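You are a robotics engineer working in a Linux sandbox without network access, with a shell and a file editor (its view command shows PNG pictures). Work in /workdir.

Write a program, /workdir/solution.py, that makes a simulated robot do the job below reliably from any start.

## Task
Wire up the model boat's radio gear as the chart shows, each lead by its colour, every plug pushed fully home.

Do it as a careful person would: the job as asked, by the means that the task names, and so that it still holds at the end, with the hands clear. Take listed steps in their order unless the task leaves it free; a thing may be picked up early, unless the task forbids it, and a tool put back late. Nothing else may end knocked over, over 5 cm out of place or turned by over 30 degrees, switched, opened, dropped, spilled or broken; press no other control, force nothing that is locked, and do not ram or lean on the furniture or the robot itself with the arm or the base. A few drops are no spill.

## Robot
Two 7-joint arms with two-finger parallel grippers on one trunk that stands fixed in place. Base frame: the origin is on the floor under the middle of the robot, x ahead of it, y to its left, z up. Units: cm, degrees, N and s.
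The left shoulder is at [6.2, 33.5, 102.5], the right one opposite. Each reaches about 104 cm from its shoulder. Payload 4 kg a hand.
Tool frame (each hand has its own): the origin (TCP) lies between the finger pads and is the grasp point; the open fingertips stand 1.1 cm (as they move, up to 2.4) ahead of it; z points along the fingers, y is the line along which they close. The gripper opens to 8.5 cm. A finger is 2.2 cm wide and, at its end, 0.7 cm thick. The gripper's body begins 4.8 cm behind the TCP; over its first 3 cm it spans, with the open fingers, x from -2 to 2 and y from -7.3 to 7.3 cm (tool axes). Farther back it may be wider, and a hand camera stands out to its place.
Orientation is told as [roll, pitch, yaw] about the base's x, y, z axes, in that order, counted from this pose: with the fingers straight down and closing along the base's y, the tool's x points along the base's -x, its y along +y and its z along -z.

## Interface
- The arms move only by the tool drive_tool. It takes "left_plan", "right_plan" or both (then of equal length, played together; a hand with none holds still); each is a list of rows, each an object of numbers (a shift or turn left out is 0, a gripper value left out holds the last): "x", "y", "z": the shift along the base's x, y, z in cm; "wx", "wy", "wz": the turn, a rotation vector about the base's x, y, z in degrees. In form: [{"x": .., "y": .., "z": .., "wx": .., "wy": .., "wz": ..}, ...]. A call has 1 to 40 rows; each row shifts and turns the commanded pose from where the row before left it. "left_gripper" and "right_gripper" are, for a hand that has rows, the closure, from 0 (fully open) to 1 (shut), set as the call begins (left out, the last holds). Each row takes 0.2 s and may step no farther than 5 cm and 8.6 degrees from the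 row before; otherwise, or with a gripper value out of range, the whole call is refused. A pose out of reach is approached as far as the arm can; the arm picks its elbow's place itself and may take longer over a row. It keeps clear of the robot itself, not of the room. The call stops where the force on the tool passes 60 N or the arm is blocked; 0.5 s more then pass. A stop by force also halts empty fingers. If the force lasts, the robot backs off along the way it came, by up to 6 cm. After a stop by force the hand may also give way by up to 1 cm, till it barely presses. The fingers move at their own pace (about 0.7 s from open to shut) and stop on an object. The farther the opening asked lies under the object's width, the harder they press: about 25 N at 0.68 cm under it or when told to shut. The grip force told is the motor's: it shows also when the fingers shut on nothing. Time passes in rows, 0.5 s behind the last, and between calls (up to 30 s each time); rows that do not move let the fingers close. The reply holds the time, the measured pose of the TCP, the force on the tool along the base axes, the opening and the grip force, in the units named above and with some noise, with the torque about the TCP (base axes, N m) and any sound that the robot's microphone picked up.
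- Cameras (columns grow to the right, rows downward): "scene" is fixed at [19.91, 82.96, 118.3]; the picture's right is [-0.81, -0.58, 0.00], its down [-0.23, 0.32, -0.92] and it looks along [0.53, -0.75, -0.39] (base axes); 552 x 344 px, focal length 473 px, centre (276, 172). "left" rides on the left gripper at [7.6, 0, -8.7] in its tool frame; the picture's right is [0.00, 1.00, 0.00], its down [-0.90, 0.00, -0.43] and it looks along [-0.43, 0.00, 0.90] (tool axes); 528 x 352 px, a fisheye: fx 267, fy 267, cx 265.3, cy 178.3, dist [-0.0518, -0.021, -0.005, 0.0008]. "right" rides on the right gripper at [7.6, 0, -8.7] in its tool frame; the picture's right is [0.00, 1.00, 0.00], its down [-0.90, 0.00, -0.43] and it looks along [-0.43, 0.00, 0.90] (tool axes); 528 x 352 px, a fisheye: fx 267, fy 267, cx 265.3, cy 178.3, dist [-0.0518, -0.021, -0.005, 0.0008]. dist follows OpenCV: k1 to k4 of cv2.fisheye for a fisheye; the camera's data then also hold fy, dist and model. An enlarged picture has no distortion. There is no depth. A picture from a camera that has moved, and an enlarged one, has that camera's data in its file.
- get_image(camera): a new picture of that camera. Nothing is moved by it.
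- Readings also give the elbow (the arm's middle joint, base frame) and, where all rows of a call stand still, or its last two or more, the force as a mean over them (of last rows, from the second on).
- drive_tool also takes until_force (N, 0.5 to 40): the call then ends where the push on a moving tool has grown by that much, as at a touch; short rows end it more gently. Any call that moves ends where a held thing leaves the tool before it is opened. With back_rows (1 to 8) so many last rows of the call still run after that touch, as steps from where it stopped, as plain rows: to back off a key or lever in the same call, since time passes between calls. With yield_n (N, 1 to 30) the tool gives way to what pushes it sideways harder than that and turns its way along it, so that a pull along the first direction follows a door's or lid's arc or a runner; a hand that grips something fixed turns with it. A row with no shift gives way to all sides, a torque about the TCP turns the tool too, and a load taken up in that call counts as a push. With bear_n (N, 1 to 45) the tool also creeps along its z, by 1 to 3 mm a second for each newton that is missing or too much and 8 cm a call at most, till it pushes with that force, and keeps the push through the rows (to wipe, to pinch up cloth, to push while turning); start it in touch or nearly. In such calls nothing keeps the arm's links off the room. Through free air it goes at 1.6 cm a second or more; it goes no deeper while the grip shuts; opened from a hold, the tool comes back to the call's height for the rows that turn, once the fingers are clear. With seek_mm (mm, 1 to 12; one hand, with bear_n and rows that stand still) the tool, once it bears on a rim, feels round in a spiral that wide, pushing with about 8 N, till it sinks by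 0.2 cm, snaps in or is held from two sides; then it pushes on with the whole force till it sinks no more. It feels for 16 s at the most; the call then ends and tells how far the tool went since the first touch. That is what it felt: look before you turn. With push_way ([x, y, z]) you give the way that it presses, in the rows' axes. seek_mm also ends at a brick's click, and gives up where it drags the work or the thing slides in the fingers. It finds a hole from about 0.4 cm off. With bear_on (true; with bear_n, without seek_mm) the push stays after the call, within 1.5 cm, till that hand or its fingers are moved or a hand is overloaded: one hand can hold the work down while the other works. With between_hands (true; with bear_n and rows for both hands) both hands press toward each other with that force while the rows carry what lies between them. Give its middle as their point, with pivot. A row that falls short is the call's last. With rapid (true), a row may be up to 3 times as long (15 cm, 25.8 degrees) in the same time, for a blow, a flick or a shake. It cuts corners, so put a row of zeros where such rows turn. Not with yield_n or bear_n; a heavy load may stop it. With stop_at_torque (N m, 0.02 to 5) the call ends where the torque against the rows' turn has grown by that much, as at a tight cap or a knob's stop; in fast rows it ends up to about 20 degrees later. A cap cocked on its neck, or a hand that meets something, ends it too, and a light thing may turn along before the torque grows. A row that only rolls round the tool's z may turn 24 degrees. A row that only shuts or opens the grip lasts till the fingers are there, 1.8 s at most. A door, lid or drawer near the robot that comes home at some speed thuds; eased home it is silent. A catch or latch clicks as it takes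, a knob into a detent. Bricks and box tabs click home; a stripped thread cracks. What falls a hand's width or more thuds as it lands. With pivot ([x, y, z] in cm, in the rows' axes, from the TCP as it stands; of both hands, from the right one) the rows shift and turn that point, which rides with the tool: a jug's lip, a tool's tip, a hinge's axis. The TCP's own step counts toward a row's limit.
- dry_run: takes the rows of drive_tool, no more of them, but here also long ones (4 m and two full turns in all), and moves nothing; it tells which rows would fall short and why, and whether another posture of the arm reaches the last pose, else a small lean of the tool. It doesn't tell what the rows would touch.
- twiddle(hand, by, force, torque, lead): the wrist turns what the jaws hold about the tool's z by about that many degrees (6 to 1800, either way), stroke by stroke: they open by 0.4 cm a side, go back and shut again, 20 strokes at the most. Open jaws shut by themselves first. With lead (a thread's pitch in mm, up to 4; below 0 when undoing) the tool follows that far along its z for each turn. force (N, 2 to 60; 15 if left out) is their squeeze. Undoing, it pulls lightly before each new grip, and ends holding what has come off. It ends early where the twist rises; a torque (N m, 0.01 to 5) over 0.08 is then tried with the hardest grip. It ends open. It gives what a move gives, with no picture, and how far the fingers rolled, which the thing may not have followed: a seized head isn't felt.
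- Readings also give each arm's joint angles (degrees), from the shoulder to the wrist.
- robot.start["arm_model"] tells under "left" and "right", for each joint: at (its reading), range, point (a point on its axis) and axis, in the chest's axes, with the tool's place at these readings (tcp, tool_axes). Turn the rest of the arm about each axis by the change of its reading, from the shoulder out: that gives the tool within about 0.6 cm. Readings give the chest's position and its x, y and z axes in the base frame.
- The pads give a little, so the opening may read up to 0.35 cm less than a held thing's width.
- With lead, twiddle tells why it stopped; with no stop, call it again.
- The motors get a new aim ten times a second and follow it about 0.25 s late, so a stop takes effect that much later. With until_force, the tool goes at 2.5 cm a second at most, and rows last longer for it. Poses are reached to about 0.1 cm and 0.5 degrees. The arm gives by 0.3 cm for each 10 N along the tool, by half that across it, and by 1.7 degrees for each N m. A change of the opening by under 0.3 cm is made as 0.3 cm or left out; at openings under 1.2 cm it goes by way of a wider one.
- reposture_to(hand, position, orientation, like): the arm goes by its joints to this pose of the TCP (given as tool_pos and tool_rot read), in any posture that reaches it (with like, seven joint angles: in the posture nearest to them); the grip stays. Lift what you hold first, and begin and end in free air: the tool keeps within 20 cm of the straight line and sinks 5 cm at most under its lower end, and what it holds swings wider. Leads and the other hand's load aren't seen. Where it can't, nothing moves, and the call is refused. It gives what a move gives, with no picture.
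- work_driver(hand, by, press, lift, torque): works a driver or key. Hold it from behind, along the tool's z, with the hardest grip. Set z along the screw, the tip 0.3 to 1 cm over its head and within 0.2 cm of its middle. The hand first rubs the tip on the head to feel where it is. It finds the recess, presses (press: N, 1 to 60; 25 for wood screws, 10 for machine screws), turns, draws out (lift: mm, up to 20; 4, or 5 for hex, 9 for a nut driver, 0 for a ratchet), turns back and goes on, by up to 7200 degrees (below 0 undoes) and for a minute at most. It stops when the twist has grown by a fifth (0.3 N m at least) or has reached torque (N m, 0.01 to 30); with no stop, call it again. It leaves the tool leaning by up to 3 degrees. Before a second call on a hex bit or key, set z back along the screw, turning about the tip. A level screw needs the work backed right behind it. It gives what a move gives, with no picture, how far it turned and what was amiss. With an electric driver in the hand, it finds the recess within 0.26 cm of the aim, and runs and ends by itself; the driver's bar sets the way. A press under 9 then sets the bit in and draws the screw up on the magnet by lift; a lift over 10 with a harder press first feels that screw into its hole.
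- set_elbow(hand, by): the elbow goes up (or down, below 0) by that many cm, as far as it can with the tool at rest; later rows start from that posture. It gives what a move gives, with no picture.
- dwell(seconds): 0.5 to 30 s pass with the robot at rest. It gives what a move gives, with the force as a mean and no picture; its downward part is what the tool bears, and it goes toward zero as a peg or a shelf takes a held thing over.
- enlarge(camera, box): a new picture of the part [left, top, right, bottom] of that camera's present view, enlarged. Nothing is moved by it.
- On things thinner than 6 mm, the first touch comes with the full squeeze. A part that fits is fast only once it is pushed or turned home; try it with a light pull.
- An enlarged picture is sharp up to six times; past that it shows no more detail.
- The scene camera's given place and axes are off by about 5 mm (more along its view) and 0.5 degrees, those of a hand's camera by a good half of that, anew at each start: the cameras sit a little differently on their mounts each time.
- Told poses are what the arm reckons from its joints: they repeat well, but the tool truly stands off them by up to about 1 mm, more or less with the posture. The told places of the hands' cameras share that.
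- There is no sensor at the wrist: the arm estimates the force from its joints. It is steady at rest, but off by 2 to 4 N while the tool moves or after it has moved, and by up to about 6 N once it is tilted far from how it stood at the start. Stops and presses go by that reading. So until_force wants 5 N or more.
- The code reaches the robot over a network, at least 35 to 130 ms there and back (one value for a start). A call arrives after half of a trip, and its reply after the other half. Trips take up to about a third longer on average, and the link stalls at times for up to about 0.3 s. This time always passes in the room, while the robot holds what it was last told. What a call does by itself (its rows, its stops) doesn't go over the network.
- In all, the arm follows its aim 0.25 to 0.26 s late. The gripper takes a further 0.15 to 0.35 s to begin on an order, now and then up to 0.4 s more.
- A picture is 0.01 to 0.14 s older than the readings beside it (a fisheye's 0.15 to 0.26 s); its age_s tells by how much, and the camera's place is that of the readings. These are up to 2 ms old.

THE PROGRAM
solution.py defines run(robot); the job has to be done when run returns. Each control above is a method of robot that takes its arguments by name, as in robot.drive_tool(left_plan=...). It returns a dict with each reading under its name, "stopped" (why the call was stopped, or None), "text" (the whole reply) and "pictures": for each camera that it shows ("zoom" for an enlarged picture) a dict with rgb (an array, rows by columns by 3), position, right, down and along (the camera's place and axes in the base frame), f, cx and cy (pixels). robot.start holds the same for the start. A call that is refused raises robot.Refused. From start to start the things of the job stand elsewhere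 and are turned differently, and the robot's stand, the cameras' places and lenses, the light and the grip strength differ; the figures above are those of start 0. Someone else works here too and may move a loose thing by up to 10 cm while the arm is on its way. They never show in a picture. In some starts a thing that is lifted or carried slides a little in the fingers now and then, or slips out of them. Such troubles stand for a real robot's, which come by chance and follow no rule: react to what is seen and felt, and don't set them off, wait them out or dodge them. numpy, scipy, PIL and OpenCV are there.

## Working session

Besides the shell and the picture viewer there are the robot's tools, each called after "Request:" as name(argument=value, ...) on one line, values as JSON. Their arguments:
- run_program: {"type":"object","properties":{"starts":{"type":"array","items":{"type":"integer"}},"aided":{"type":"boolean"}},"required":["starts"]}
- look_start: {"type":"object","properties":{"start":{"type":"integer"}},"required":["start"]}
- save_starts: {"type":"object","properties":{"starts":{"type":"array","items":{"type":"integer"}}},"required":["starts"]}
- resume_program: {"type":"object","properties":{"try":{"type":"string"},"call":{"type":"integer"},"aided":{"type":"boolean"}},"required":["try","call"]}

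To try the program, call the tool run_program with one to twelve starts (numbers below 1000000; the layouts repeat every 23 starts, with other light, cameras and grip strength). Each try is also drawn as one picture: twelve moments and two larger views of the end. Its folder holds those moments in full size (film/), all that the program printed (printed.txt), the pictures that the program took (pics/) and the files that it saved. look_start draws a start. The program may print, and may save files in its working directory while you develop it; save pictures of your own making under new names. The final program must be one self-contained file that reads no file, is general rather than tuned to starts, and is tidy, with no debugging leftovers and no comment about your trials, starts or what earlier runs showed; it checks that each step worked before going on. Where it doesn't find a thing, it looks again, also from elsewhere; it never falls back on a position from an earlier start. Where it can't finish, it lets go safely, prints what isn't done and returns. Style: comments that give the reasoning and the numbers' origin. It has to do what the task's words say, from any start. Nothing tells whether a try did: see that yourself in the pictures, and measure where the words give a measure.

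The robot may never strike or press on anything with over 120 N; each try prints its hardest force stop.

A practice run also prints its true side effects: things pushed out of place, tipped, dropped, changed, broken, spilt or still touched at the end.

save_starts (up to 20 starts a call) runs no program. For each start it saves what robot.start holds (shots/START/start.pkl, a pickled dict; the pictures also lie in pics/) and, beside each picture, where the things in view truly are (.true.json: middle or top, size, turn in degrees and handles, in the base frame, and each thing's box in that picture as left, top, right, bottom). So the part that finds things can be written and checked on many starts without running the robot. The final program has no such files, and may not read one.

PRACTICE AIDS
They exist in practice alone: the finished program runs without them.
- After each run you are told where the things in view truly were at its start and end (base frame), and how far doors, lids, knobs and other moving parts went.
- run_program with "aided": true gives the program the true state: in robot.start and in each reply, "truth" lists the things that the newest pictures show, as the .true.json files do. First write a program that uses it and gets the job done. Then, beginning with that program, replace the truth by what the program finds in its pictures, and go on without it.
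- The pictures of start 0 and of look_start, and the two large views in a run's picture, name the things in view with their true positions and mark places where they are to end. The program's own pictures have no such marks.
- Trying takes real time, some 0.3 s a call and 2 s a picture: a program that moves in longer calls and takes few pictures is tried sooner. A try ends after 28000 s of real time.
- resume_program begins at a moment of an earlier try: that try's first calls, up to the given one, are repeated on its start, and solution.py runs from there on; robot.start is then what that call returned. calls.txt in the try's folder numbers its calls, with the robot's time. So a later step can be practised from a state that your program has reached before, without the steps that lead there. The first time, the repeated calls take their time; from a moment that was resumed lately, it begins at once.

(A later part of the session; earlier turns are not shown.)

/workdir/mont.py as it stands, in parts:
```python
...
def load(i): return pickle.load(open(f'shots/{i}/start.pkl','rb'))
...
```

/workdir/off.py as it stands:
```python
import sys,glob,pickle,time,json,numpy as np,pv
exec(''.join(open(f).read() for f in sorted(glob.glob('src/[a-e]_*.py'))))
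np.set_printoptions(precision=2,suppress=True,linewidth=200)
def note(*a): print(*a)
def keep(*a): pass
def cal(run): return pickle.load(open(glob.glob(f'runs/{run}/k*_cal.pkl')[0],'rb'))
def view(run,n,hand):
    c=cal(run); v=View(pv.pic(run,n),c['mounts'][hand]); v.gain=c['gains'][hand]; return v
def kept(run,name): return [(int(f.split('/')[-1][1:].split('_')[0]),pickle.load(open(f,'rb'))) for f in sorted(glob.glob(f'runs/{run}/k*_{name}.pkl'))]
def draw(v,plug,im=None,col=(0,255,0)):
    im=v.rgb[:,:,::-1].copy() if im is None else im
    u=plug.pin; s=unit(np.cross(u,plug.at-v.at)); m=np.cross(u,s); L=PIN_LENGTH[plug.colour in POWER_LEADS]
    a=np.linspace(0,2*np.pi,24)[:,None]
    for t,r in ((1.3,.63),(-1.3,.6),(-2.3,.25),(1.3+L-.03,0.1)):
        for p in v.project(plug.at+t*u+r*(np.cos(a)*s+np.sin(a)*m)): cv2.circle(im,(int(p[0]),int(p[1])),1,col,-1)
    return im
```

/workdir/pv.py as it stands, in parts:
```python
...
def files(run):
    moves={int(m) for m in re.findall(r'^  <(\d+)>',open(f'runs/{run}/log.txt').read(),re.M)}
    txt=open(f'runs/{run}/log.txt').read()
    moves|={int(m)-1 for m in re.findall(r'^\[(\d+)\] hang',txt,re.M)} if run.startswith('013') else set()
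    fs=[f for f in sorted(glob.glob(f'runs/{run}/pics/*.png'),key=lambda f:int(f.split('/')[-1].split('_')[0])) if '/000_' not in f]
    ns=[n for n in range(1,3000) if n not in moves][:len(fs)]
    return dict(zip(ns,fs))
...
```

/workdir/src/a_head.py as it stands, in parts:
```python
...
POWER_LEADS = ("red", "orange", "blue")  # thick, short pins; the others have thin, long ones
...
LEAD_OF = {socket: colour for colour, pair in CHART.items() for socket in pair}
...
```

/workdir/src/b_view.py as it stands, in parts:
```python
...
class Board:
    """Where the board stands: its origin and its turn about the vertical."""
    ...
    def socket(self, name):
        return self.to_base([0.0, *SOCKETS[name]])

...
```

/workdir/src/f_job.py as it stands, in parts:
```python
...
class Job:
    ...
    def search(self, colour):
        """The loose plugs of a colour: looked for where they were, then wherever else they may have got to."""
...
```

```bash
cd /workdir && cat src/d_arms.py src/e_plan.py src/dbg.py src/t_run.py; cat v/stall.py; cat ev.sh; cat mkres.py
```

```text
# ---------------------------------------------------------------- moving

class Arms:
    """The robot's controls, with the latest readings.

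    A pose is (TCP, yaw, lean), see tool_axes.  Yaw is not wrapped: it counts from the posture
    in which the last joint is in the middle of its range, so a move never winds it past its end.
    """

    def __init__(self, robot):
        self.robot = robot
        self.reading = dict(robot.start)
        self.mounts = dict.fromkeys(HANDS, np.zeros(6))
        self.gains = dict.fromkeys(HANDS, np.ones(3, np.float32))
        self.heard = set()
        # The cameras' told places stand off the tools' by a fixed 1 to 2 mm; all is reckoned in the cameras' terms.
        self.offsets = {h: np.zeros(3) for h in HANDS}
        self.offsets = {h: robot.start["pictures"][h]["position"] - self.tcp(h) - self.axes(h) @ CAMERA_AT for h in HANDS}
        self.shoulder, self.yaw = {}, {}
        chest, chest_axes = np.array(self.reading["chest position"]), np.array(self.reading["chest axes"])
        for hand in HANDS:
            self.shoulder[hand] = chest + np.array(robot.start["arm_model"][hand]["point"][1]) @ chest_axes
            self.count_yaw(hand)
        self.first = {h: (View(robot.start["pictures"][h]), self.tcp(h), self.axes(h)) for h in HANDS}

    def count_yaw(self, hand):
        """With the fingers down the last joint's axis is upright: its angle tells which way the hand has turned."""
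        self.yaw[hand] = self.outward(hand, self.tcp(hand)) - SIDE[hand] * self.joints(hand)[6]
        self.yaw[hand] = self.pose(hand)[1]

    def call(self, control, **arguments):
        try:
            reply = getattr(self.robot, control)(**arguments)
        except self.robot.Refused as refusal:
            raise Setback(f"{control} was refused: {refusal}")
        self.reading.update(reply)
        self.heard |= {sound for line in reply["text"].splitlines() if line.startswith("heard:") for sound in ("snap", "pop") if sound in line}
        for hand in HANDS:
            self.yaw[hand] = self.pose(hand)[1]
        trace(control, arguments, reply)  #DBG
        return reply

    def tcp(self, hand):
        return self.reading[hand + "_tool_pos"] + self.offsets[hand]

    def axes(self, hand):
        turn = Rotation.from_euler("xyz", self.reading[hand + "_tool_rot"], degrees=True)
        return turn.as_matrix() @ np.diag([-1.0, 1.0, -1.0])

    def gap(self, hand):
        return self.reading[hand + "_finger_gap"]

    def force(self, hand):
        return np.array(self.reading[hand + "_force"], float)

    def joints(self, hand):
        return self.reading[hand + "_joint angles"]

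    def pose(self, hand):
        axes = self.axes(hand)
        yaw = self.yaw[hand] + wrap(bearing(axes[:, 1]) + 90 - self.yaw[hand])
        return self.tcp(hand), yaw, np.degrees(np.arctan2(axes[:, 2] @ heading(yaw), -axes[2, 2]))

    def outward(self, hand, point):
        """The bearing of a point from the shoulder."""
        return bearing(point - self.shoulder[hand])

    def stretch(self, hand, pose):
        """How far the wrist is from the shoulder in this pose."""
        return np.linalg.norm(pose[0] - WRIST_TO_TCP * tool_axes(*pose[1:])[:, 2] - self.shoulder[hand])

    def within_reach(self, hand, tips, axes):
        """These tool axes, tipped about the fingertips toward the shoulder if the arm is too short."""
        way, length = tips - self.shoulder[hand], WRIST_TO_TCP + FINGERTIP
        far = np.linalg.norm(way)
        widest = np.arccos(np.clip((far ** 2 + length ** 2 - ARM_LENGTH ** 2) / (2 * far * length), -1, 1))
        excess = np.arccos(axes[:, 2] @ way / far) - widest
        return axes if excess <= 0 else Rotation.from_rotvec(excess * unit(np.cross(axes[:, 2], way))).as_matrix() @ axes

    def unfolded(self, hand, tips, yaw, lean, side):
        """This yaw, turned to that side of the arm as far as it takes to keep the elbow off its end."""
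        for _ in range(40):
            if np.linalg.norm(tips - (WRIST_TO_TCP + FINGERTIP) * tool_axes(yaw, lean)[:, 2] - self.shoulder[hand]) < ARM_FOLDED:
                yaw += side
        return yaw

    def rows(self, hand, poses, step):
        """Rows through these poses, on which the fingertips go along straight lines."""
        rows = []
        last, at, axes = self.pose(hand), self.tcp(hand), self.axes(hand)
        side = 1 if poses[-1][1] + last[1] > 2 * self.outward(hand, at) else -1
        for pose in poses:
            ends = [np.r_[fingertips(p), p[1:]] for p in (last, pose)]
            span = ends[1] - ends[0]
            count = int(max(1, np.ceil(np.linalg.norm(span[:3]) / step), np.ceil(np.linalg.norm(span[3:]) / 7.0)))
            for k in range(1, count + 1):
                now = ends[0] + span * k / count
                next_axes = self.within_reach(hand, now[:3], tool_axes(self.unfolded(hand, now[:3], *now[3:], side), now[4]))
                next_at = now[:3] - FINGERTIP * next_axes[:, 2]
                row = np.r_[next_at - at, Rotation.from_matrix(next_axes @ axes.T).as_rotvec(degrees=True)]
                parts = int(np.linalg.norm(row[3:]) / 8.5) + 1  # a row may turn by 8.6 degrees at most
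                rows += [row / parts] * parts
                at, axes = next_at, next_axes
            last = pose
        return rows

    def move(self, paths, gap=None, step=3.0, **options):
        """Drive the hands along their paths ({hand: poses}); returns why it stopped, or None.

        Two still rows at the end let the hand come to rest, since a picture is up to 0.26 s old.
        Twenty rows turn by less than half a turn, so the yaw's count is kept from call to call.
        """
        plans = {hand: self.rows(hand, poses, step) for hand, poses in paths.items()}
        length = max(map(len, plans.values())) + 2
        for first in range(0, length, 20):
            arguments = {hand + "_plan": plan((rows + [()] * length)[first:min(first + 20, length)])
                         for hand, rows in plans.items()}
            if gap is not None:
                arguments.update({hand + "_gripper": closure(gap) for hand in plans})
            stopped = self.call("drive_tool", **arguments, **options)["stopped"]
            if stopped:
                return stopped
        return None

    def is_at(self, hand, pose):
        return np.linalg.norm(self.tcp(hand) + FINGERTIP * self.axes(hand)[:, 2] - fingertips(pose)) < 1.0

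    def go(self, hand, *poses, **options):
        """Move one hand through free air, and see that it arrived."""
        stopped = self.move({hand: poses}, **options)
        if stopped or not self.is_at(hand, poses[-1]):
            raise Setback(f"the {hand} hand did not get there ({stopped or 'out of reach'})")

    def step(self, hand, rows, **options):
        """Plain rows.  They go on from the pose last commanded, which under a load is not the one measured."""
        return self.call("drive_tool", **{hand + "_plan": plan(rows)}, **options)["stopped"]

    def grip(self, hand, gap):
        self.step(hand, [()], **{hand + "_gripper": closure(gap)})

    def reposture(self, hand, pose):
        """Go by the joints to this pose in free air, with the elbow up and neither shoulder nor wrist flipped."""
        turn = Rotation.from_matrix(tool_axes(*pose[1:]) @ np.diag([-1.0, 1.0, -1.0]))
        with suppress(Setback):  # a refusal moves nothing, and the posture may still do
            self.call("reposture_to", hand=hand, position=list(pose[0] - self.offsets[hand]), orientation=list(turn.as_euler("xyz", degrees=True)),
                      like=[0, 30, 0, 80, 0, 70, float(np.clip(-SIDE[hand] * pose[1], -150, 150))])
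            self.count_yaw(hand)

    def settle_posture(self, hand):
        """From a flipped posture the swing to the sockets would run a joint into its end."""
        joints = self.joints(hand)
        if joints[1] < 0 or abs(joints[2]) > 110 or abs(joints[4]) > 100 or joints[5] < 0:
            self.reposture(hand, self.pose(hand))

    def picture(self, hand, box=None):
        reply = self.call("get_image", camera=hand) if box is None else self.call("enlarge", camera=hand, box=box)
        view = View(reply["pictures"][hand if box is None else "zoom"], self.mounts[hand])
        view.gain = self.gains[hand]
        self.offsets[hand] += 0.3 * (view.told_at - self.tcp(hand) - self.axes(hand) @ CAMERA_AT)  # averages out the rounding
        return view

    def picture_of(self, hand, spot, half):
        """An enlarged picture that shows about `half` to each side of `spot`."""
        view, at, axes = self.first[hand]
        spot = at + axes @ ((spot - self.tcp(hand)) @ self.axes(hand))  # as if the hand were still there
        size = min(view.focal[0] * np.arctan(half / np.linalg.norm(spot - view.at)), 170)
        middle = np.clip(view.project(spot), size + 1, np.array(view.rgb.shape[1::-1]) - size - 1)
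        return self.picture(hand, [int(v) for v in (*(middle - size), *(middle + size))])


def plan(rows):
    return [dict(zip(("x", "y", "z", "wx", "wy", "wz"), map(float, row))) for row in rows]


def looking_at(target, distance, yaw, lean, sight=ABOVE_FINGERS):
    """The pose from which a hand's camera has `target` on this line of sight."""
    return target - tool_axes(yaw, lean) @ (CAMERA_AT + distance * sight), yaw, lean


def fingertips(pose):
    return pose[0] + FINGERTIP * tool_axes(*pose[1:])[:, 2]


def raised(pose, by):
    return pose[0] + by * UP, pose[1], pose[2]


def drawn_back(pose, by):
    return pose[0] - by * tool_axes(*pose[1:])[:, 2], pose[1], pose[2]


# ---------------------------------------------------------------- planning

def hand_points(gap):
    """Points all over the hand, too close for the aerial to pass between, in the tool frame."""
    points = []
    for z in np.arange(FINGERTIP, -8.0, -0.7):
        width = np.interp(z, [-6.7, -2.0, 0.0, 1.4, FINGERTIP], [7.2, gap / 2 + 3.6, gap / 2 + 1.4, gap / 2 + 1.1, gap / 2 + 0.7])
        half = PAD_HALF if z > -1.4 else 2.0
        inner = gap / 2 if z > -4.8 else 0.4
        points += [(x, sign * y, z) for x in np.linspace(-half, half, int(2.5 * half) + 1) for sign in (-1, 1)
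                   for y in np.linspace(inner, width, int(1.2 * (width - inner)) + 2)]
    points += [(*(4.0 * heading(a)[:2]), z) for a in np.arange(0.0, 360, 24) for z in np.arange(-8.0, -32, -2)]
    for x, z in (((6, 9.4), (-8.2, -11.6)), ((3.5, 7.3), (-14, -17)), ((-6, -3), (-8.3, -12))):  # camera and housings
        points += [(a, b, c) for a in np.linspace(*x, 3) for b in (-2.2, -1.1, 0, 1.1, 2.2) for c in np.linspace(*z, 3)]
    return np.array(points)


OPEN_HAND, SHUT_HAND = hand_points(APPROACH_GAP), hand_points(2 * BARREL_RADIUS)


class Hold:
    """A plug in the tool frame: the middle of its barrel, and its tilt.

    At tilt 0 the plug lies square to the fingers; above 0 they lean toward the pin.
    """

    def __init__(self, at, tilt):
        self.at, self.tilt = np.array(at, float), tilt
        self.pin = np.array([-np.cos(np.radians(tilt)), 0.0, np.sin(np.radians(tilt))])
        self.ahead = self.at[0] / self.pin[0]  # of the pads' middle, about which the plug can swivel
        self.pivot = self.at - self.ahead * self.pin

    @staticmethod
    def of(plug, pose):
        """The hold that closing the jaws in this pose gives: they centre and align the plug."""
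        return Hold((plug.at - pose[0]) @ tool_axes(*pose[1:]) * [1, 0, 1], plug.pitch - pose[2])

    def swivelled(self, tilt):
        return Hold(self.pivot + self.ahead * Hold(self.at, tilt).pin, tilt)

    def lowered(self, by, pose):
        """The hold that looks the same to the camera, but has the plug lower by this much in this pose."""
        sight = self.at + BARREL_HALF * self.pin - CAMERA_AT
        return Hold(self.at - by * sight / (tool_axes(*pose[1:]) @ sight)[2], self.tilt)

    def pose(self, at, yaw, pitch):
        """The hand's pose that has the plug's middle at `at`."""
        return at - tool_axes(yaw, pitch - self.tilt) @ self.at, yaw, pitch - self.tilt

    def tip(self, colour, pose):
        """Where the pin's tip is with the hand in this pose."""
        return pose[0] + tool_axes(*pose[1:]) @ (self.at + (BARREL_HALF + PIN_LENGTH[colour in POWER_LEADS]) * self.pin)

    def on_tip(self, colour, tip, yaw, lean):
        """The hand's pose that has the pin's tip at `tip`."""
        return tip - self.tip(colour, (0.0, yaw, lean)), yaw, lean

    def is_firm(self):
        """Enough barrel is in the pads, and enough stands out for them to stay clear of the module."""
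        free = BARREL_HALF - (np.array([-PAD_HALF, 0, FINGERTIP]) - self.at) @ self.pin
        return 0.05 < free < 1.4 and self.pivot[2] < FINGERTIP + 0.05


class Planner:
    """Chooses grasps, places to swivel a plug or lay it down, and the way to hold it over a socket."""

    def __init__(self, arms, board, filled):
        self.arms, self.board, self.filled = arms, board, filled
        self.loose = []  # the plugs last seen lying about

    def boxes(self, but=None):
        """All plugs except `but`, as boxes like the fixtures."""
        boxes = [(-0.65, 0.65, y - 0.65, y + 0.65, top + BARREL_HALF + RELIEF_END) for y, top in map(SOCKETS.get, self.filled)]
        return boxes + [(x - 0.55, x + 0.55, y - 0.55, y + 0.55, z + BARREL_RADIUS) for plug in self.loose
                        if but is None or np.linalg.norm(plug.at - but.at) > 1.0
                        for t in (-0.8, 0, 0.8) for x, y, z in [self.board.to_board(plug.at + t * plug.pin)]]

    def room(self, pose, but=None, points=OPEN_HAND):
        """The least distance of the hand from anything but the table, on its last 5 cm to this pose."""
        axes = tool_axes(*pose[1:])
        points = np.concatenate([pose[0] + 0.2 * UP + points @ axes.T - by * axes[:, 2] for by in (0.0, 2.3, 5.0)])
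        low = points[:, 2] < self.board.table + 12  # higher up there is only the chart
        return min(self.board.clearance(points[low], self.boxes(but)).min(initial=9.0), self.board.off_chart(points).min())

    def hold(self, plug, tilt, aside=0.0, deepest=DEEPEST):
        """The deepest hold at this tilt that what the plug lies on allows."""
        lean = np.radians(plug.pitch - tilt)
        height = plug.at[2] + 0.4 * np.sin(np.radians(plug.pitch)) - self.board.floor(plug.at) - 0.04
        beyond = np.clip((height - PAD_HALF * abs(np.sin(lean))) / max(np.cos(lean), 0.3), 0.0, deepest)
        behind = 0.3 + 0.26 * beyond  # at the best tilt that leaves 0.55 cm of the barrel free below the pads
        return Hold(np.array([0.0, aside, FINGERTIP - beyond]) + behind * Hold(np.zeros(3), tilt).pin, tilt)

    def grasp(self, hand, plug, hold):
        """The hand's pose for this hold, with the yaw inside the last joint's range."""
        outward = self.arms.outward(hand, plug.at)
        return hold.pose(plug.at, outward + np.clip(wrap(plug.yaw - outward), -YAW_RANGE, YAW_RANGE), plug.pitch)

    def reaches(self, hand, pose):
        return abs(pose[2]) < 55 and ARM_FOLDED < self.arms.stretch(hand, pose) < ARM_LENGTH - 0.2

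    def best_hold(self, hand, plug, costs=TILT_COST, asides=(0.0, -0.45, 0.45, -0.85, 0.85, -1.25, 1.25), deepest=DEEPEST):
        """The cheapest hold that the hand can take, and its cost; no hold if there is none.

        Next to an obstacle the plug is taken off the middle of the jaws.  More than 0.45 cm off, a
        finger has to come down beside it first and then shove it over.
        """
        best = np.inf, None
        for cost, tilt, aside in sorted((cost + 9 * aside ** 2, tilt, aside) for tilt, cost in costs.items() for aside in asides):
            if cost >= best[0]:
                break
            hold = self.hold(plug, tilt, aside, deepest)
            pose = self.grasp(hand, plug, hold)
            if self.reaches(hand, pose):
                room = self.room(pose, plug)
                if abs(aside) > 0.5 and room > 0.15:
                    room = min(room, self.room(raised(self.grasp(hand, plug, self.hold(plug, tilt, np.sign(aside) * 0.45)), 1.2), plug))
                cost += 16 * max(0.0, 0.55 - room)
                if room > 0.15 and cost < best[0]:
                    best = cost, hold
        return best

    def wall(self, hand, colour, hold, near, anchor):
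        """Where on a module's back face to swivel a plug: the place for its pin's tip, the hand's yaw and its lean.

        The steeper the plug stands, the better the wall's push turns it: under 31 degrees it would rather slide.
        But the more the hand leans, the nearer it comes to the plugs that are already in.
        The place is to be near `near` along the board, and within the cord's reach of `anchor`, if there is one.
        """
        places = []
        for middle, half, top, _ in MODULES:
            for y in np.arange(middle - half + 0.9, middle + half - 0.8, 0.7):
                tip = self.board.to_base([MODULE_X[1], y, top - 1.0])
                in_reach = abs(y - near) < SLACK_REACH and (anchor is None or np.linalg.norm(tip - anchor) < SLACK_REACH)
                if in_reach and self.board.clearance(tip + 1.6 * self.board.axes[:, 0]) > 1.0:
                    places += [(abs(y - near) + 0.1 * abs(yaw - 0.6 * self.arms.outward(hand, tip)) + 0.04 * (lean + hold.tilt - 46) ** 2,
                                tip, self.board.yaw + yaw, lean) for yaw in (-18, 0, 18) for lean in (40, 46, 52, 58) if lean + hold.tilt > 31]
        best = np.inf, None
        for cost, tip, yaw, lean in sorted(places, key=lambda place: place[0]):
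            if cost >= best[0]:
                break
            poses = [hold.on_tip(colour, tip + 1.2 * heading(yaw), yaw, lean), hold.swivelled(BEST_TILT + 6).on_tip(colour, tip, yaw, lean)]
            if ARM_FOLDED + 1 < self.arms.stretch(hand, raised(poses[1], 3.0)) and self.arms.stretch(hand, poses[0]) < ARM_LENGTH - 1:
                room = min(self.room(raised(pose, -0.2), points=SHUT_HAND) for pose in poses)
                cost += 14 * max(0.0, 0.7 - room)
                if room > 0.15 and cost < best[0]:
                    best = cost, (tip, yaw, lean)
        if best[1] is None:
            raise Setback("there is no room to turn the plug in the fingers")
        return best[1]

    def past_loops(self, pose):
        """How far behind a grasp the fingers have to come down, so as not to catch a wired lead's loop."""
        x, y, _ = self.board.to_board(fingertips(pose))
        spans = [[SOCKETS[s][0] for s in pair] for pair in CHART.values() if self.filled.issuperset(pair)]
        overhung = x > BOARD_BACK and any(min(span) - 5 < y < max(span) + 5 for span in spans)
        return overhung * max(0.0, LOOP_REACH + 2 - x)

    def stays_clear(self, plug, socket, margin=0.0):
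        """Will this plug stay off the board's edge when its mate goes into that socket?"""
        x, y, _ = self.board.to_board(plug.at)
        return x > CLEAR_BEHIND + margin and np.hypot(x, y - SOCKETS[socket][0]) > CLEAR_REACH + margin

    def open_place(self, plug, anchor, cords, fits):
        """The plug as it should be laid down: on bare table, easy to take, and where its cord leaves it in peace.

        `anchor` is the tail of its plugged-in mate, if any; `fits` tells whether a place will do otherwise.
        """
        y = self.board.to_board(plug.at if anchor is None else anchor)[1]
        # `cords` leaves out this lead, so the first stretch of the mate's cord counts with the plugs.
        others = [p.at - behind * p.pin for p in self.loose if np.linalg.norm(p.at - plug.at) > 1.0
                  for behind in ((0, 4, 8) if p.colour == plug.colour else (0,))]
        options = []
        for at in self.board.to_base(lattice(np.arange(14.5, 21, 1.0), np.clip(y + np.arange(-18.0, 19, 1.5), -44, 46), BARREL_RADIUS)):
            natural = plug.yaw if anchor is None else bearing(anchor - at)
            for turn in (-30, 0, 30):
                laid = Plug(plug.colour, [*at, natural + turn, 0.0])
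                moved = np.linalg.norm(at - plug.at)
                pull = 0.0 if anchor is None else abs(np.linalg.norm((anchor - at)[:2]) - SLACK_REACH)
                crowd = max([0.0] + [4.5 - np.linalg.norm(other - at) for other in others])
                taking = min([40] + [TILT_COST[tilt] for tilt in (14, 0, -8, -15) for hand in HANDS
                                     if self.reaches(hand, self.grasp(hand, laid, self.hold(laid, tilt + 3)))])
                # With neither end plugged in, a lead that is laid across another would be dragged along with that.
                crosses = anchor is None and cords.query(np.linspace(plug.at, at - 6 * laid.pin, 40)[:, :2])[0].min() < 0.3
                options.append((0.4 * moved + 4 * max(0.0, 3 - moved) + 1.5 * pull + 4 * crowd + taking + 0.06 * abs(turn)
                                + 30 * clutter(laid, cords, True) + 8 * crosses, laid))
        for _, laid in sorted(options, key=lambda option: option[0]):
            if fits(laid) and any(self.best_hold(hand, laid, asides=(0.0,))[0] < 12 for hand in HANDS):
                return laid
        raise Setback(f"there is no free place for the {plug.colour} plug")

    def socket_yaw(self, hand, socket, hold):
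        """From which side to hold the plug over a socket: clear of its neighbours, the elbow not folded up."""
        top = self.board.socket(socket)

        def cost(yaw):
            seated = hold.pose(top + BARREL_HALF * UP, yaw, 90.0)
            folded = max(0.0, ARM_FOLDED + 2.5 - self.arms.stretch(hand, raised(seated, 7.0)))
            x, y, _ = self.board.to_board(seated[0] + OPEN_HAND @ tool_axes(*seated[1:]).T).T
            beside = min([9.0] + [np.hypot(x, y - SOCKETS[s][0]).min() - BARREL_RADIUS for s in self.filled if s != socket])
            return 10 * folded + 60 * max(0.0, 0.7 - beside) + 0.2 * abs(yaw - 0.6 * self.arms.outward(hand, top))

        return min(self.board.yaw + np.arange(-28.0, 29.0, 4.0), key=cost)


def clutter(plug, cords, with_middle=False):
    """Share of the patches where the fingertips come down (and where the plug is to lie) that a cord crosses."""
    offsets = lattice([-0.6, 0.35, 1.3], [-1.9, -1.3, 1.3, 1.9])
    if with_middle:
        offsets = np.r_[offsets, lattice(np.linspace(-2.4, 2.0, 6), [0.0])]
    spots = plug.at + offsets[:, :1] * heading(plug.yaw) + offsets[:, 1:] * heading(plug.yaw + 90)
    return np.mean(cords.query(spots[:, :2])[0] < 0.33)

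# ======================================================================= development only
import pickle as _pickle, time as _time
_LOG = open("log.txt", "w")
_N = [0]
_T0 = _time.time()
np.set_printoptions(precision=2, suppress=True, linewidth=220)
def note(*a):
    print(f"[{_N[0]}]", *a, file=_LOG, flush=True)
def keep(name, obj):
    _pickle.dump(obj, open(f"k{_N[0]:03d}_{name}.pkl", "wb"))
def trace(control, arguments, reply):
    _N[0] += 1
    if reply.get("truth") is not None: _TRUTH[0] = reply["truth"]
    if control in ("get_image", "enlarge"):
        return
    if control == "dwell": print(f"  <{_N[0]}> dwell", file=_LOG)
    for h in HANDS:
        if h + "_plan" in arguments or arguments.get("hand") == h:
            extra = [l for l in reply["text"].splitlines() if l.startswith(("heard", "the "))]
            print(f"  <{_N[0]}> {reply['clock']} {control[:5]} {h[0]} n={len(arguments.get(h + '_plan', []))}", reply[h + "_tool_pos"], reply[h + "_tool_rot"], "F", reply[h + "_force"], "g", reply[h + "_finger_gap"], reply[h + "_finger_force"],
                  "J", [int(j) for j in reply[h + "_joint angles"]], "el", int(reply[h + "_elbow"][2]), (reply["stopped"] or "")[:90], extra or "", file=_LOG, flush=True)
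_TRUTH = [[]]
def truth_of(colour):
    t = _TRUTH[0]
    t = t.get("things", t) if isinstance(t, dict) else t
    return [(x["centre"], x.get("yaw"), x.get("tilt")) for x in t if x["name"] == colour + " plug"]
def truth_hold(colour, pose):
    axes = tool_axes(*pose[1:]); out = ""
    for c, yaw, tilt in truth_of(colour):
        if np.linalg.norm(c - pose[0]) < 4 and tilt is not None:
            t = 90 - tilt; pitch = min((t, -t, 180 - t), key=lambda p: abs(p - pose[2] - 3))
            h = Hold((np.array(c) - pose[0]) @ axes, pitch - pose[2])
            out += f"TRUE {h.at + (0.1 if colour not in POWER_LEADS else 0) * 0 * h.pin} {h.tilt:.1f}"
    return out


def run(robot):
    job = Job(robot)
    job.attempt(job.wire)
    if job.planner is not None:
        job.attempt(job.park, HANDS)
    for colour in CHART:
        for socket in job.missing(colour):
            print(f"not done: the {colour} lead is not plugged into {socket}")
    if len(job.filled) == len(SOCKETS) and not job.checked:
        print("not done: not every plug could be seen to be fully home")
    print(job.checked, len(job.filled), round(_time.time() - _T0))  #DBG
import sys,re,glob,numpy as np; sys.path.insert(0,'.')
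import pv,cv2
from collections import Counter
OVER={"CONTROLLER SIGNAL":("CONTROLLER MOTOR","MOTOR IN"),"MOTOR IN":("CONTROLLER SIGNAL","RECEIVER SPEED"),"RECEIVER LIGHT":("RECEIVER RUDDER","SERVO IN"),"SERVO IN":("RECEIVER LIGHT","MAST LIGHT IN")}
tot=Counter(); bad=Counter(); ims=[]
for pre in sys.argv[1:]:
  for f in sorted(glob.glob(f'runs/{pre}_*/log.txt')):
    run=f.split('/')[1]; L=[l for l in open(f) if not l.startswith('  <')]; sock=None; filled=set(); F=None
    for i,l in enumerate(L):
        m=re.search(r'CONNECT (\w+) ([A-Z ]+) (left|right)',l)
        if m: sock=m.group(2); hand=m.group(3)
        m=re.search(r'(REPLUG|LAYOUT) ([A-Z ]+[A-Z])',l)
        if m: sock=m.group(2); hand='?'; filled.discard(sock)
        if ' hole ' in l: n=int(re.search(r'\d+',l).group()); holeline=l
        if ' first ' in l:
            P=[]
            for x in L[i+1:i+7]:
                m=re.search(r'push (\S+( \S+)?) \[(.*?)\] ([\d.]+)',x)
                if m: P.append(('snap' in m.group(1),float(m.group(3).split()[2])))
                elif 'seek' not in x: break
            if not P: continue
            mate=sum(s in filled for s in [s for p in __import__('itertools').chain([("BATTERY OUT", "FUSE IN"),("FUSE OUT", "CONTROLLER POWER"),("CONTROLLER MOTOR", "MOTOR IN"),("RECEIVER SPEED", "CONTROLLER SIGNAL"),("RECEIVER RUDDER", "SERVO IN"),("RECEIVER LIGHT", "MAST LIGHT IN")]) if sock in p for s in p])
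            key=(sock,sock in OVER and all(s in filled for s in OVER[sock])); tot[key]+=1
            if not P[0][0]:
                bad[key]+=1; F=F or pv.files(run)
                print(run,n,sock,hand,'over' if key[1] else '','2nd' if mate else '1st',' '.join(f"{d:.2f}{'*'*s}" for s,d in P))
                ims.append(pv.tile(cv2.imread(F[n]),170,f'{run[1:3]}:{run[9:]}:{n}'))
            if any(s for s,d in P): filled.add(sock)
for k in sorted(tot): print(k,bad[k],'/',tot[k])
pv.montage(ims,7)
#!/bin/bash
# ev.sh run : events
grep -v '^  <' runs/$1/log.txt | grep -E "CONNECT|SHIFT|LAYOUT|WAIT|REPLUG|SETBACK|FETCH|NEARER|UNSEEN|POP|flipped|trouble|pinch|shoulder|INSPECT" | sed 's/\[(\[.*//; s/   */ /g; s/\[ /[/g' | cut -c1-${2:-125}
"""mkres.py RUN < body : build solution.py that resumes RUN with its calibration"""
import sys,pickle,glob,subprocess
run=sys.argv[1]; c=pickle.load(open(glob.glob(f'runs/{run}/k*_cal.pkl')[0],'rb'))
L=open('src/t_exp.py').read().split('\n')
head='\n'.join(L[:8])
head+=f"""
    job.board = board = Board({c['board'].tolist()})
    arms.mounts = {{h: np.array(m) for h, m in { {h:m.tolist() for h,m in c['mounts'].items()} }.items()}}
    arms.gains = {{h: np.array(m, np.float32) for h, m in { {h:m.tolist() for h,m in c['gains'].items()} }.items()}}
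    job.planner = Planner(arms, board, job.filled)
"""
open('src/t_res.py','w').write('\n'+head+sys.stdin.read())
subprocess.run(['./build.sh','src/t_res.py'])
```

```bash
cd /workdir && cp -r src old/src_030 && python3 v/stall.py 026 028 030; cat pv.py; cat sub.py; cat seg.sh
```

```text
026_start41 183 MAST LIGHT IN right  1st -1.08 -1.48*
026_start41 219 RECEIVER LIGHT right  2nd -1.12 -1.48*
026_start41 268 SERVO IN right over 1st -1.00 -1.05 -1.50*
026_start42 625 RECEIVER LIGHT left over 1st -1.11 -1.49*
026_start44 213 MOTOR IN left  2nd -0.59 -0.63 -1.05*
026_start53 512 SERVO IN ? over 1st -1.37 -1.39 -1.47
026_start53 678 SERVO IN ? over 1st -0.73 -0.86 -1.37
026_start55 177 CONTROLLER MOTOR ?  1st -0.63 -1.04*
026_start55 214 MOTOR IN left  2nd -0.67 -1.05*
026_start55 750 FUSE OUT left  1st -0.63 -1.02*
026_start55 786 CONTROLLER POWER left  2nd -0.67 -1.04*
028_start46 89 MOTOR IN left  1st -0.66 -1.01*
028_start47 912 CONTROLLER SIGNAL right over 2nd -1.30 -1.31 -1.37*
028_start49 394 CONTROLLER SIGNAL right over 2nd -1.28 -1.27 -1.34
028_start50 629 CONTROLLER SIGNAL right over 2nd -1.28 -1.34*
028_start53 882 CONTROLLER SIGNAL left over 2nd -1.52 -1.82 -1.87
028_start56 482 FUSE OUT ?  1st -0.60 -0.58 -1.04*
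028_start56 737 CONTROLLER SIGNAL left over 2nd -1.09 -1.09 -1.50*
028_start57 703 CONTROLLER POWER left  2nd -0.96 -0.95 -0.99*
028_start61 378 FUSE OUT left  1st -0.64 -1.04*
028_start61 414 CONTROLLER POWER left  2nd -0.65 -1.01*
030_start64 736 CONTROLLER SIGNAL right over 2nd -1.31 -1.39* -1.49*
030_start64 854 CONTROLLER SIGNAL ? over 2nd -1.30 -1.38 -1.56* -1.62*
030_start65 668 CONTROLLER SIGNAL left over 2nd -1.03 -1.05 -1.51* -1.51*
030_start67 385 SERVO IN right  1st -1.03 -1.07 -1.26
030_start67 402 SERVO IN right  1st -1.03 -1.46* -1.49*
030_start67 443 RECEIVER RUDDER right  2nd -1.04 -1.05 -1.50* -1.52*
030_start67 497 RECEIVER SPEED right  1st -1.02 -1.09 -1.50* -1.46*
030_start67 742 RECEIVER LIGHT right over 1st -1.01 -1.04 -1.47* -1.51*
030_start67 796 MAST LIGHT IN right  2nd -1.06 -1.11 -1.49* -1.50*
030_start69 302 CONTROLLER SIGNAL left over 2nd -1.00 -1.04 -1.57* -1.58*
030_start70 237 CONTROLLER SIGNAL right over 2nd -1.28 -1.29 -1.32* -1.34*
030_start72 430 CONTROLLER SIGNAL right over 2nd -1.31 -1.33 -1.38
030_start73 512 CONTROLLER SIGNAL right over 2nd -1.45 -1.61 -1.86* -1.88*
030_start73 908 CONTROLLER SIGNAL ? over 2nd -1.28 -1.30 -1.35* -1.38*
('BATTERY OUT', False) 0 / 37
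('CONTROLLER MOTOR', False) 1 / 47
('CONTROLLER POWER', False) 3 / 39
('CONTROLLER SIGNAL', False) 0 / 4
('CONTROLLER SIGNAL', True) 13 / 40
('FUSE IN', False) 0 / 41
('FUSE OUT', False) 3 / 38
('MAST LIGHT IN', False) 2 / 37
('MOTOR IN', False) 3 / 34
('MOTOR IN', True) 0 / 4
('RECEIVER LIGHT', False) 1 / 17
('RECEIVER LIGHT', True) 2 / 27
('RECEIVER RUDDER', False) 1 / 36
('RECEIVER SPEED', False) 1 / 47
('SERVO IN', False) 2 / 29
('SERVO IN', True) 3 / 21
import sys,re,glob,cv2,numpy as np,json
def files(run):
    moves={int(m) for m in re.findall(r'^  <(\d+)>',open(f'runs/{run}/log.txt').read(),re.M)}
    txt=open(f'runs/{run}/log.txt').read()
    moves|={int(m)-1 for m in re.findall(r'^\[(\d+)\] hang',txt,re.M)} if run.startswith('013') else set()
    fs=[f for f in sorted(glob.glob(f'runs/{run}/pics/*.png'),key=lambda f:int(f.split('/')[-1].split('_')[0])) if '/000_' not in f]
    ns=[n for n in range(1,3000) if n not in moves][:len(fs)]
    return dict(zip(ns,fs))
def pic(run,n):
    f=files(run)[n]; d=json.load(open(f[:-4]+'.json')); d['rgb']=cv2.imread(f)[:,:,::-1].copy(); return d
def montage(ims,cols,out='v/a.png'):
    rows=[np.hstack(ims[i:i+cols]) for i in range(0,len(ims),cols)]
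    W=max(r.shape[1] for r in rows)
    cv2.imwrite(out,np.vstack([np.pad(r,((0,0),(0,W-r.shape[1]),(0,0))) for r in rows]))
def tile(im,H,label):
    s=H/im.shape[0]; im=cv2.resize(im,None,fx=s,fy=s,interpolation=cv2.INTER_CUBIC if s>1 else cv2.INTER_AREA)
    cv2.putText(im,label,(3,14),0,0.5,(0,255,255),1); return im
if __name__=='__main__':
    cols,H=int(sys.argv[1]),int(sys.argv[2]); ims=[]
    for a in sys.argv[3:]:
        if '_' in a: run=a; F=files(run); continue
        n=max(k for k in F if k<=int(a))
        ims.append(tile(cv2.imread(F[n]),H,f'{run[4:]}:{n}'))
    montage(ims,cols)
def sub(f, *pairs):
    s=open(f).read()
    for a,b in pairs:
        assert s.count(a)==1,(f,a,s.count(a))
        s=s.replace(a,b)
    open(f,'w').write(s)
def cut(f,a,b,new):
    s=open(f).read(); i=s.index(a); j=s.index(b,i) if b else len(s); open(f,'w').write(s[:i]+new+s[j:])
#!/bin/bash
# seg.sh run from to [width]: log between call numbers, compact
awk -v a=$2 -v b=$3 '{match($0,/[0-9]+/); n=substr($0,RSTART,RLENGTH)+0; if(n>=a&&n<=b)print}' runs/$1/log.txt | grep -v "^\[[0-9]*\]    \(red\|orange\|blue\|yellow\|green\|white\) " | sed -E 's/ J \[.*\] el [0-9]*//; s/> [0-9.]+ drive /> /; s/stopped in row [0-9]+ \([a-z]+ hand\): (the force on the tool changed.*)?/STOP /; s/ +/ /g; s/\[ /[/g; s/, /,/g' | cut -c1-${4:-130}
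```

View /workdir/v/a.png

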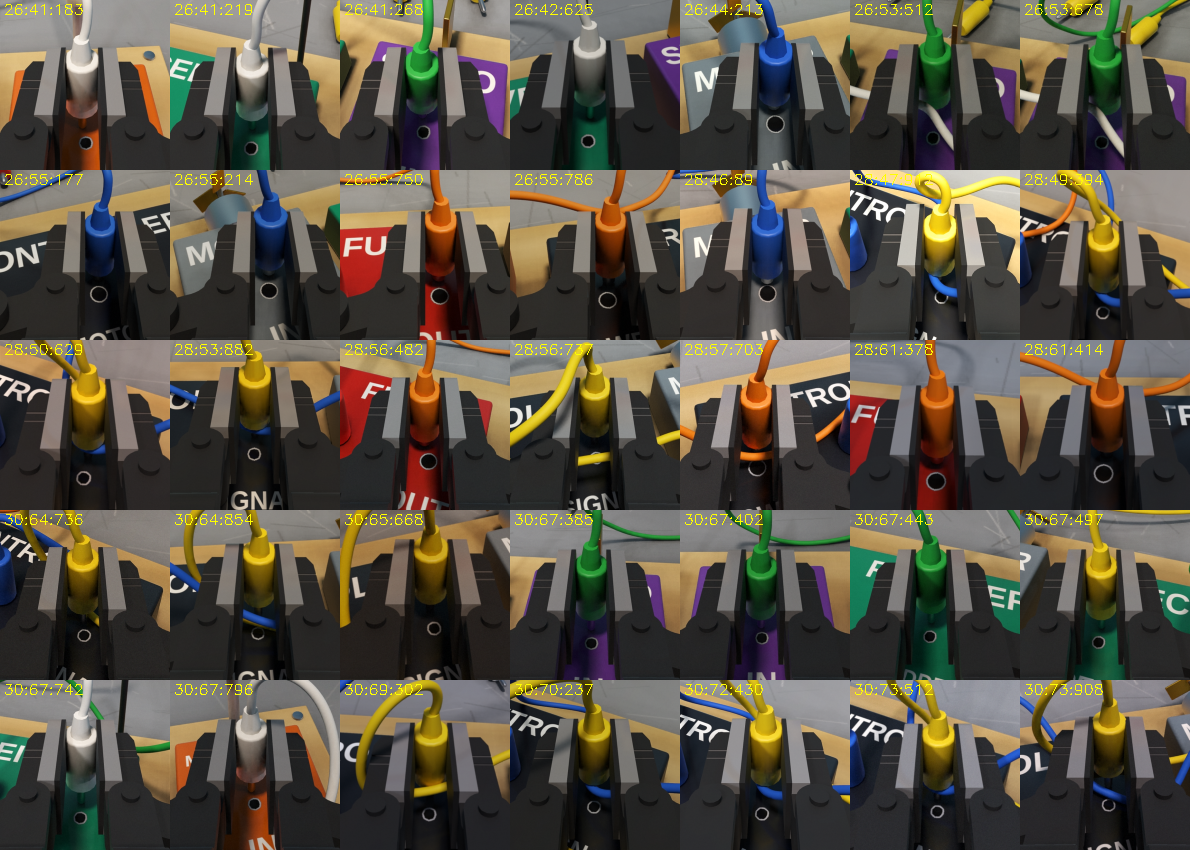

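```bash
cd /workdir && python3 pv.py 4 330 030_start73 508 512 908 030_start70 233 237 030_start72 426 430 447 && ./seg.sh 030_start72 418 456 150
```

```text
[419] hold 0.64 [-0.4 -0. 2.11] 13.7 => [-0.48 -0.06 2.15] 13.9 
 <420> r n=7 [73.14,-13.54,87.22] [0.4,-13.8,-80.8] F [-1.1,1.2,-1.5] g 1.29 35.5 
 <421> r n=13 [70.0,3.89,89.6] [-0.2,7.9,-149.3] F [0.3,0.3,1.3] g 1.29 35.5 
 <422> 741.3 set_e r n=0 [70.0,3.88,89.58] [-0.2,7.9,-149.3] F [0.3,0.4,1.3] g 1.29 36.2 
 <423> r n=10 [66.66,1.97,88.68] [0.1,59.8,-149.7] F [-2.4,0.9,0.5] g 1.29 35.9 
 <424> r n=6 [61.07,7.53,88.41] [-0.4,74.8,-156.7] F [-3.6,0.7,2.8] g 1.29 35.9 
[425] hold 0.57 [-0.48 -0.06 2.15] 13.9 => [-0.45 -0.08 2.15] 13.7 
 <426> r n=4 [59.87,7.92,85.94] [-0.5,74.8,-156.8] F [-1.0,0.3,0.5] g 1.29 35.9 
 <427> r n=11 [59.85,7.88,82.31] [-0.5,74.8,-156.8] F [-2.8,0.9,2.5] g 1.29 36.2 
 <428> r n=10 [60.0,7.82,81.41] [1.2,75.4,-154.9] F [-1.2,0.8,2.2] g 1.29 35.6 STOP 
 <429> r n=1 [60.0,7.82,81.41] [1.2,75.4,-154.8] F [-1.0,0.7,2.0] g 1.29 36.0 
[430] hold 0.55 [-0.45 -0.08 2.15] 13.7 => [-0.49 -0.02 2.15] 12.2 
[430] hole [-0.12 -0.04 0. ] low -0.1 [-0.41 -0.02 2.06] F [-1. 0.7 2. ]
 <431> r n=2 [59.96,7.82,81.85] [1.1,75.4,-154.9] F [-2.3,0.3,0.8] g 1.29 35.7 
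 <432> r n=4 [59.06,7.56,81.99] [-0.1,76.2,-156.3] F [-3.3,-0.3,0.2] g 1.29 36.0 
 <433> r n=11 [59.01,7.56,80.75] [-0.2,76.6,-156.5] F [-2.0,0.4,-1.2] g 1.29 35.6 STOP 
 <434> r n=1 [59.02,7.54,81.1] [-0.3,76.7,-156.6] F [-3.1,-1.0,1.8] g 1.29 35.9 
[434] first [0.02 -0.02 -0.37] 
 <435> r n=6 [58.94,7.53,80.12] [-1.5,77.8,-158.0] F [-5.1,-3.5,18.0] g 1.29 35.8 
[435] push set() [-0.11 -0.05 -1.31] 90.0
 <436> r n=6 [58.9,7.51,80.05] [-0.8,79.4,-157.3] F [-4.9,-2.3,21.8] g 1.29 36.2 
[436] push set() [-0.06 -0.03 -1.33] 91.6
 <437> r n=6 [59.08,7.6,80.15] [-0.8,74.7,-157.3] F [-6.2,-2.4,23.6] g 1.29 36.0 
[437] push set() [-0.15 -0.06 -1.38] 86.9
 <438> r n=2 [59.11,7.61,80.18] [-0.6,73.6,-157.0] F [-2.6,0.2,11.2] g 1.29 35.7 
 <439> r n=6 [58.98,7.44,81.84] [0.1,72.6,-156.4] F [-3.7,1.0,1.3] g 1.29 35.6 
 <440> r n=4 [58.92,7.42,85.97] [0.0,72.6,-156.4] F [-2.9,-0.5,0.1] g 1.29 35.9 
 <441> r n=5 [61.08,7.55,90.66] [0.2,76.2,-155.8] F [-2.9,-0.3,-0.1] g 1.29 36.0 
[442] hold 0.63 [-0.41 -0.02 2.06] 12.2 => [-0.63 -0.02 2.21] 20.3 
 <443> r n=4 [61.42,6.91,91.63] [0.2,76.1,-155.8] F [-3.7,0.0,1.7] g 1.29 35.8 
[444] hold 0.56 [-0.41 -0.02 2.06] 12.2 => [-0.6 -0.01 2.2 ] 20.3 
 <445> r n=4 [61.79,6.12,92.64] [0.2,76.1,-155.8] F [-3.8,-0.1,3.0] g 1.29 35.4 
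[446] hold 0.54 [-0.41 -0.02 2.06] 12.2 => [-0.61 -0.03 2.2 ] 20.2 
 <447> r n=6 [57.69,6.96,86.33] [-0.3,68.1,-156.6] F [-2.5,0.2,0.6] g 1.29 36.0 
 <448> r n=15 [59.96,7.92,82.7] [-0.2,68.6,-156.6] F [-3.4,-0.5,-0.3] g 1.29 35.8 
 <449> r n=10 [59.99,7.97,81.56] [-0.3,68.9,-156.2] F [-4.2,-0.7,1.1] g 1.29 35.7 STOP 
 <450> r n=1 [59.99,7.97,81.56] [-0.3,68.9,-156.2] F [-4.2,-0.7,0.9] g 1.29 35.8 
[451] hold 0.59 [-0.61 -0.03 2.2 ] 20.2 => [-0.59 -0.04 2.19] 19.4 
[451] hole [-0.12 -0.01 0. ] low -0.26 [-0.4 -0.03 1.96] F [-4.2 -0.7 0.9]
 <452> r n=2 [59.97,7.97,82.11] [-0.3,68.9,-156.2] F [-2.8,1.3,1.1] g 1.29 35.8 
 <453> r n=4 [59.33,7.66,82.11] [-0.3,68.9,-156.2] F [-3.5,-0.7,-0.4] g 1.29 35.5 
 <454> r n=10 [59.18,7.62,80.9] [-0.1,69.3,-156.4] F [-1.7,0.0,-1.0] g 1.29 35.8 STOP 
 <455> r n=1 [59.2,7.61,81.0] [-0.2,69.3,-156.5] F [-2.4,-0.3,-0.9] g 1.29 35.8 
[455] first [-0.01 -0.05 -0.65] 
 <456> r n=6 [59.11,7.59,80.11] [0.3,70.8,-156.4] F [0.5,-0.5,15.6] g 1.29 35.8 ['heard: snap']
[456] push {'snap'} [-0.12 -0.05 -1.49] 90.2
```

View /workdir/v/a.png

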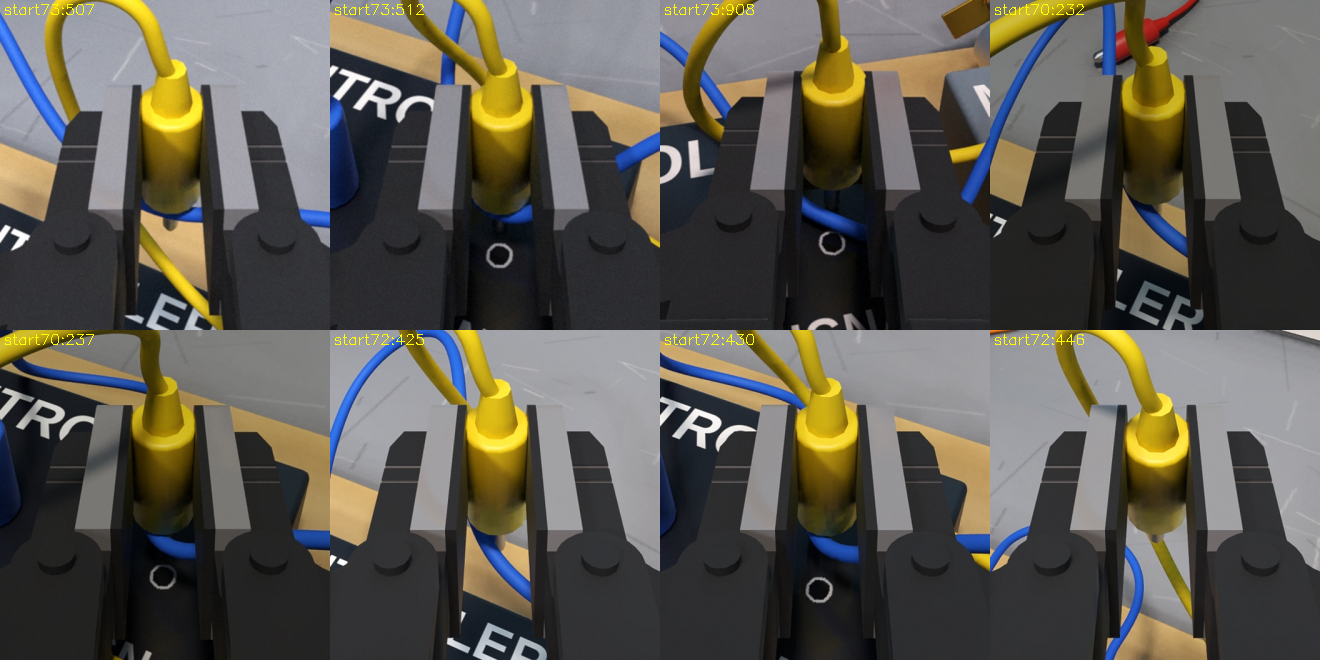

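```bash
cd /workdir && cat v/caught.py | head -30; cat > v/pinch.py <<'EOF'
import sys,re,glob,pickle,numpy as np; sys.path.insert(0,'.')
import pv,cv2,os
src=''.join(open(f).read() for f in sorted(glob.glob('src/[a-s]_*.py')))
exec(src); note=lambda *a:None
rows=[]
for pre in sys.argv[1:]:
  for f in sorted(glob.glob(f'runs/{pre}_*/log.txt')):
    run=f.split('/')[1]; A=list(open(f)); L=[l for l in A if not l.startswith('  <')]
    c=pickle.load(open(glob.glob(f'runs/{run}/k*_cal.pkl')[0],'rb')); board=Board(c['board']); F=pv.files(run)
    hands={int(m.group(1)):m.group(2) for l in A for m in [re.match(r'  <(\d+)> \S+ drive (\w)',l)] if m}
    for i,l in enumerate(L):
        m=re.search(r'CONNECT (\w+) ([A-Z ]+) (left|right)',l)
        if m: sock=m.group(2)
        m=re.search(r'(REPLUG|LAYOUT) ([A-Z ]+[A-Z])',l)
        if m: sock=m.group(2)
        if ' hole ' in l:
            n=int(re.search(r'\d+',l).group()); hand={'l':'left','r':'right'}[hands[n-1]]
            P=[]
            for x in L[i+1:i+8]:
                m=re.search(r'push (\S+( \S+)?) \[(.*?)\] ([\d.]+)',x)
                if m: P.append(('snap' in m.group(1),float(m.group(3).split()[2])))
                elif 'seek' not in x and 'first' not in x: break
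            import json
            d=json.load(open(F[n][:-4]+'.json')); d['rgb']=cv2.imread(F[n])[:,:,::-1].copy()
            rows.append(dict(run=run,n=n,sock=sock,hand=hand,P=P,pic=d,mount=c['mounts'][hand],gain=c['gains'][hand],top=board.socket(sock),nohole='None' in l))
pickle.dump(rows,open('v/pinch.pkl','wb')); print(len(rows))
for pw in (True,False):
    D=sorted((round(-r['P'][0][1],2),r['run'],r['n']) for r in rows if r['P'] and r['P'][0][0] and (LEAD_OF[r['sock']] in POWER_LEADS)==pw)
    print(pw,len(D),D[:8],np.percentile([d[0] for d in D],[5,50,95,100]))
EOF
python3 v/pinch.py 022 026 028 030
```

```text
import sys,re,glob; sys.path.insert(0,'.')
exec(open('off.py').read())
ims=[];tot=0; out=[]
for pre in sys.argv[1:]:
  for f in sorted(glob.glob(f'runs/{pre}_*/log.txt')):
    run=f.split('/')[1]; L=[l for l in open(f) if not l.startswith('  <')]; F=pv.files(run); K=dict(kept(run,'hold')); c=cal(run)
    for i,l in enumerate(L):
        if ' touch ' in l and ' hold ' in L[i+1]:
            tot+=1
            n=int(re.search(r'\d+',L[i+1]).group()); k=K[n]
            d=json.load(open(F[n][:-4]+'.json')); d['rgb']=cv2.imread(F[n])[:,:,::-1].copy()
            v=View(d,c['mounts'][k['hand']]); v.gain=c['gains'][k['hand']]
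            at,yaw,lean=k['pose']
            h=Hold(k['at'],k['tilt']); g=h.at+np.linspace(-1.3,1.1,25)[:,None,None]*h.pin+np.linspace(-0.5,0.5,11)[:,None]*[0,1,0]
            P=at+g@tool_axes(yaw,lean).T
            sh={col:(v.sample(colour_map(v,col),P)>0.5).mean() for col in HUES if col!=k['colour']}
            b=max(sh,key=sh.get); out.append((sh[b],b,run,n,k['colour'],F[n]))
out.sort(reverse=True); print(tot,[sum(o[0]>t for o in out) for t in (0.01,0.03,0.06,0.1,0.2)])
for o in out[:12]:
    print('%.2f'%o[0],*o[1:5]); ims.append(pv.tile(cv2.imread(o[5]),200,f'{o[2][2]}:{o[2][9:]}:{o[3]} {o[0]:.2f}{o[1][0]}'))
pv.montage(ims,6)
678
True 309 [(0.9, '026_start39', 541), (1.01, '022_start34', 451), (1.01, '028_start56', 90), (1.01, '028_start57', 669), (1.01, '030_start67', 590), (1.02, '022_start29', 260), (1.02, '022_start33', 395), (1.02, '022_start35', 86)] [1.02 1.05 1.09 1.21]
False 313 [(1.44, '028_start46', 401), (1.45, '028_start40', 270), (1.45, '028_start56', 682), (1.45, '030_start64', 234), (1.46, '022_start33', 694), (1.46, '026_start41', 401), (1.46, '026_start55', 638), (1.46, '028_start54', 223)] [1.47 1.5  1.53 1.72]
```

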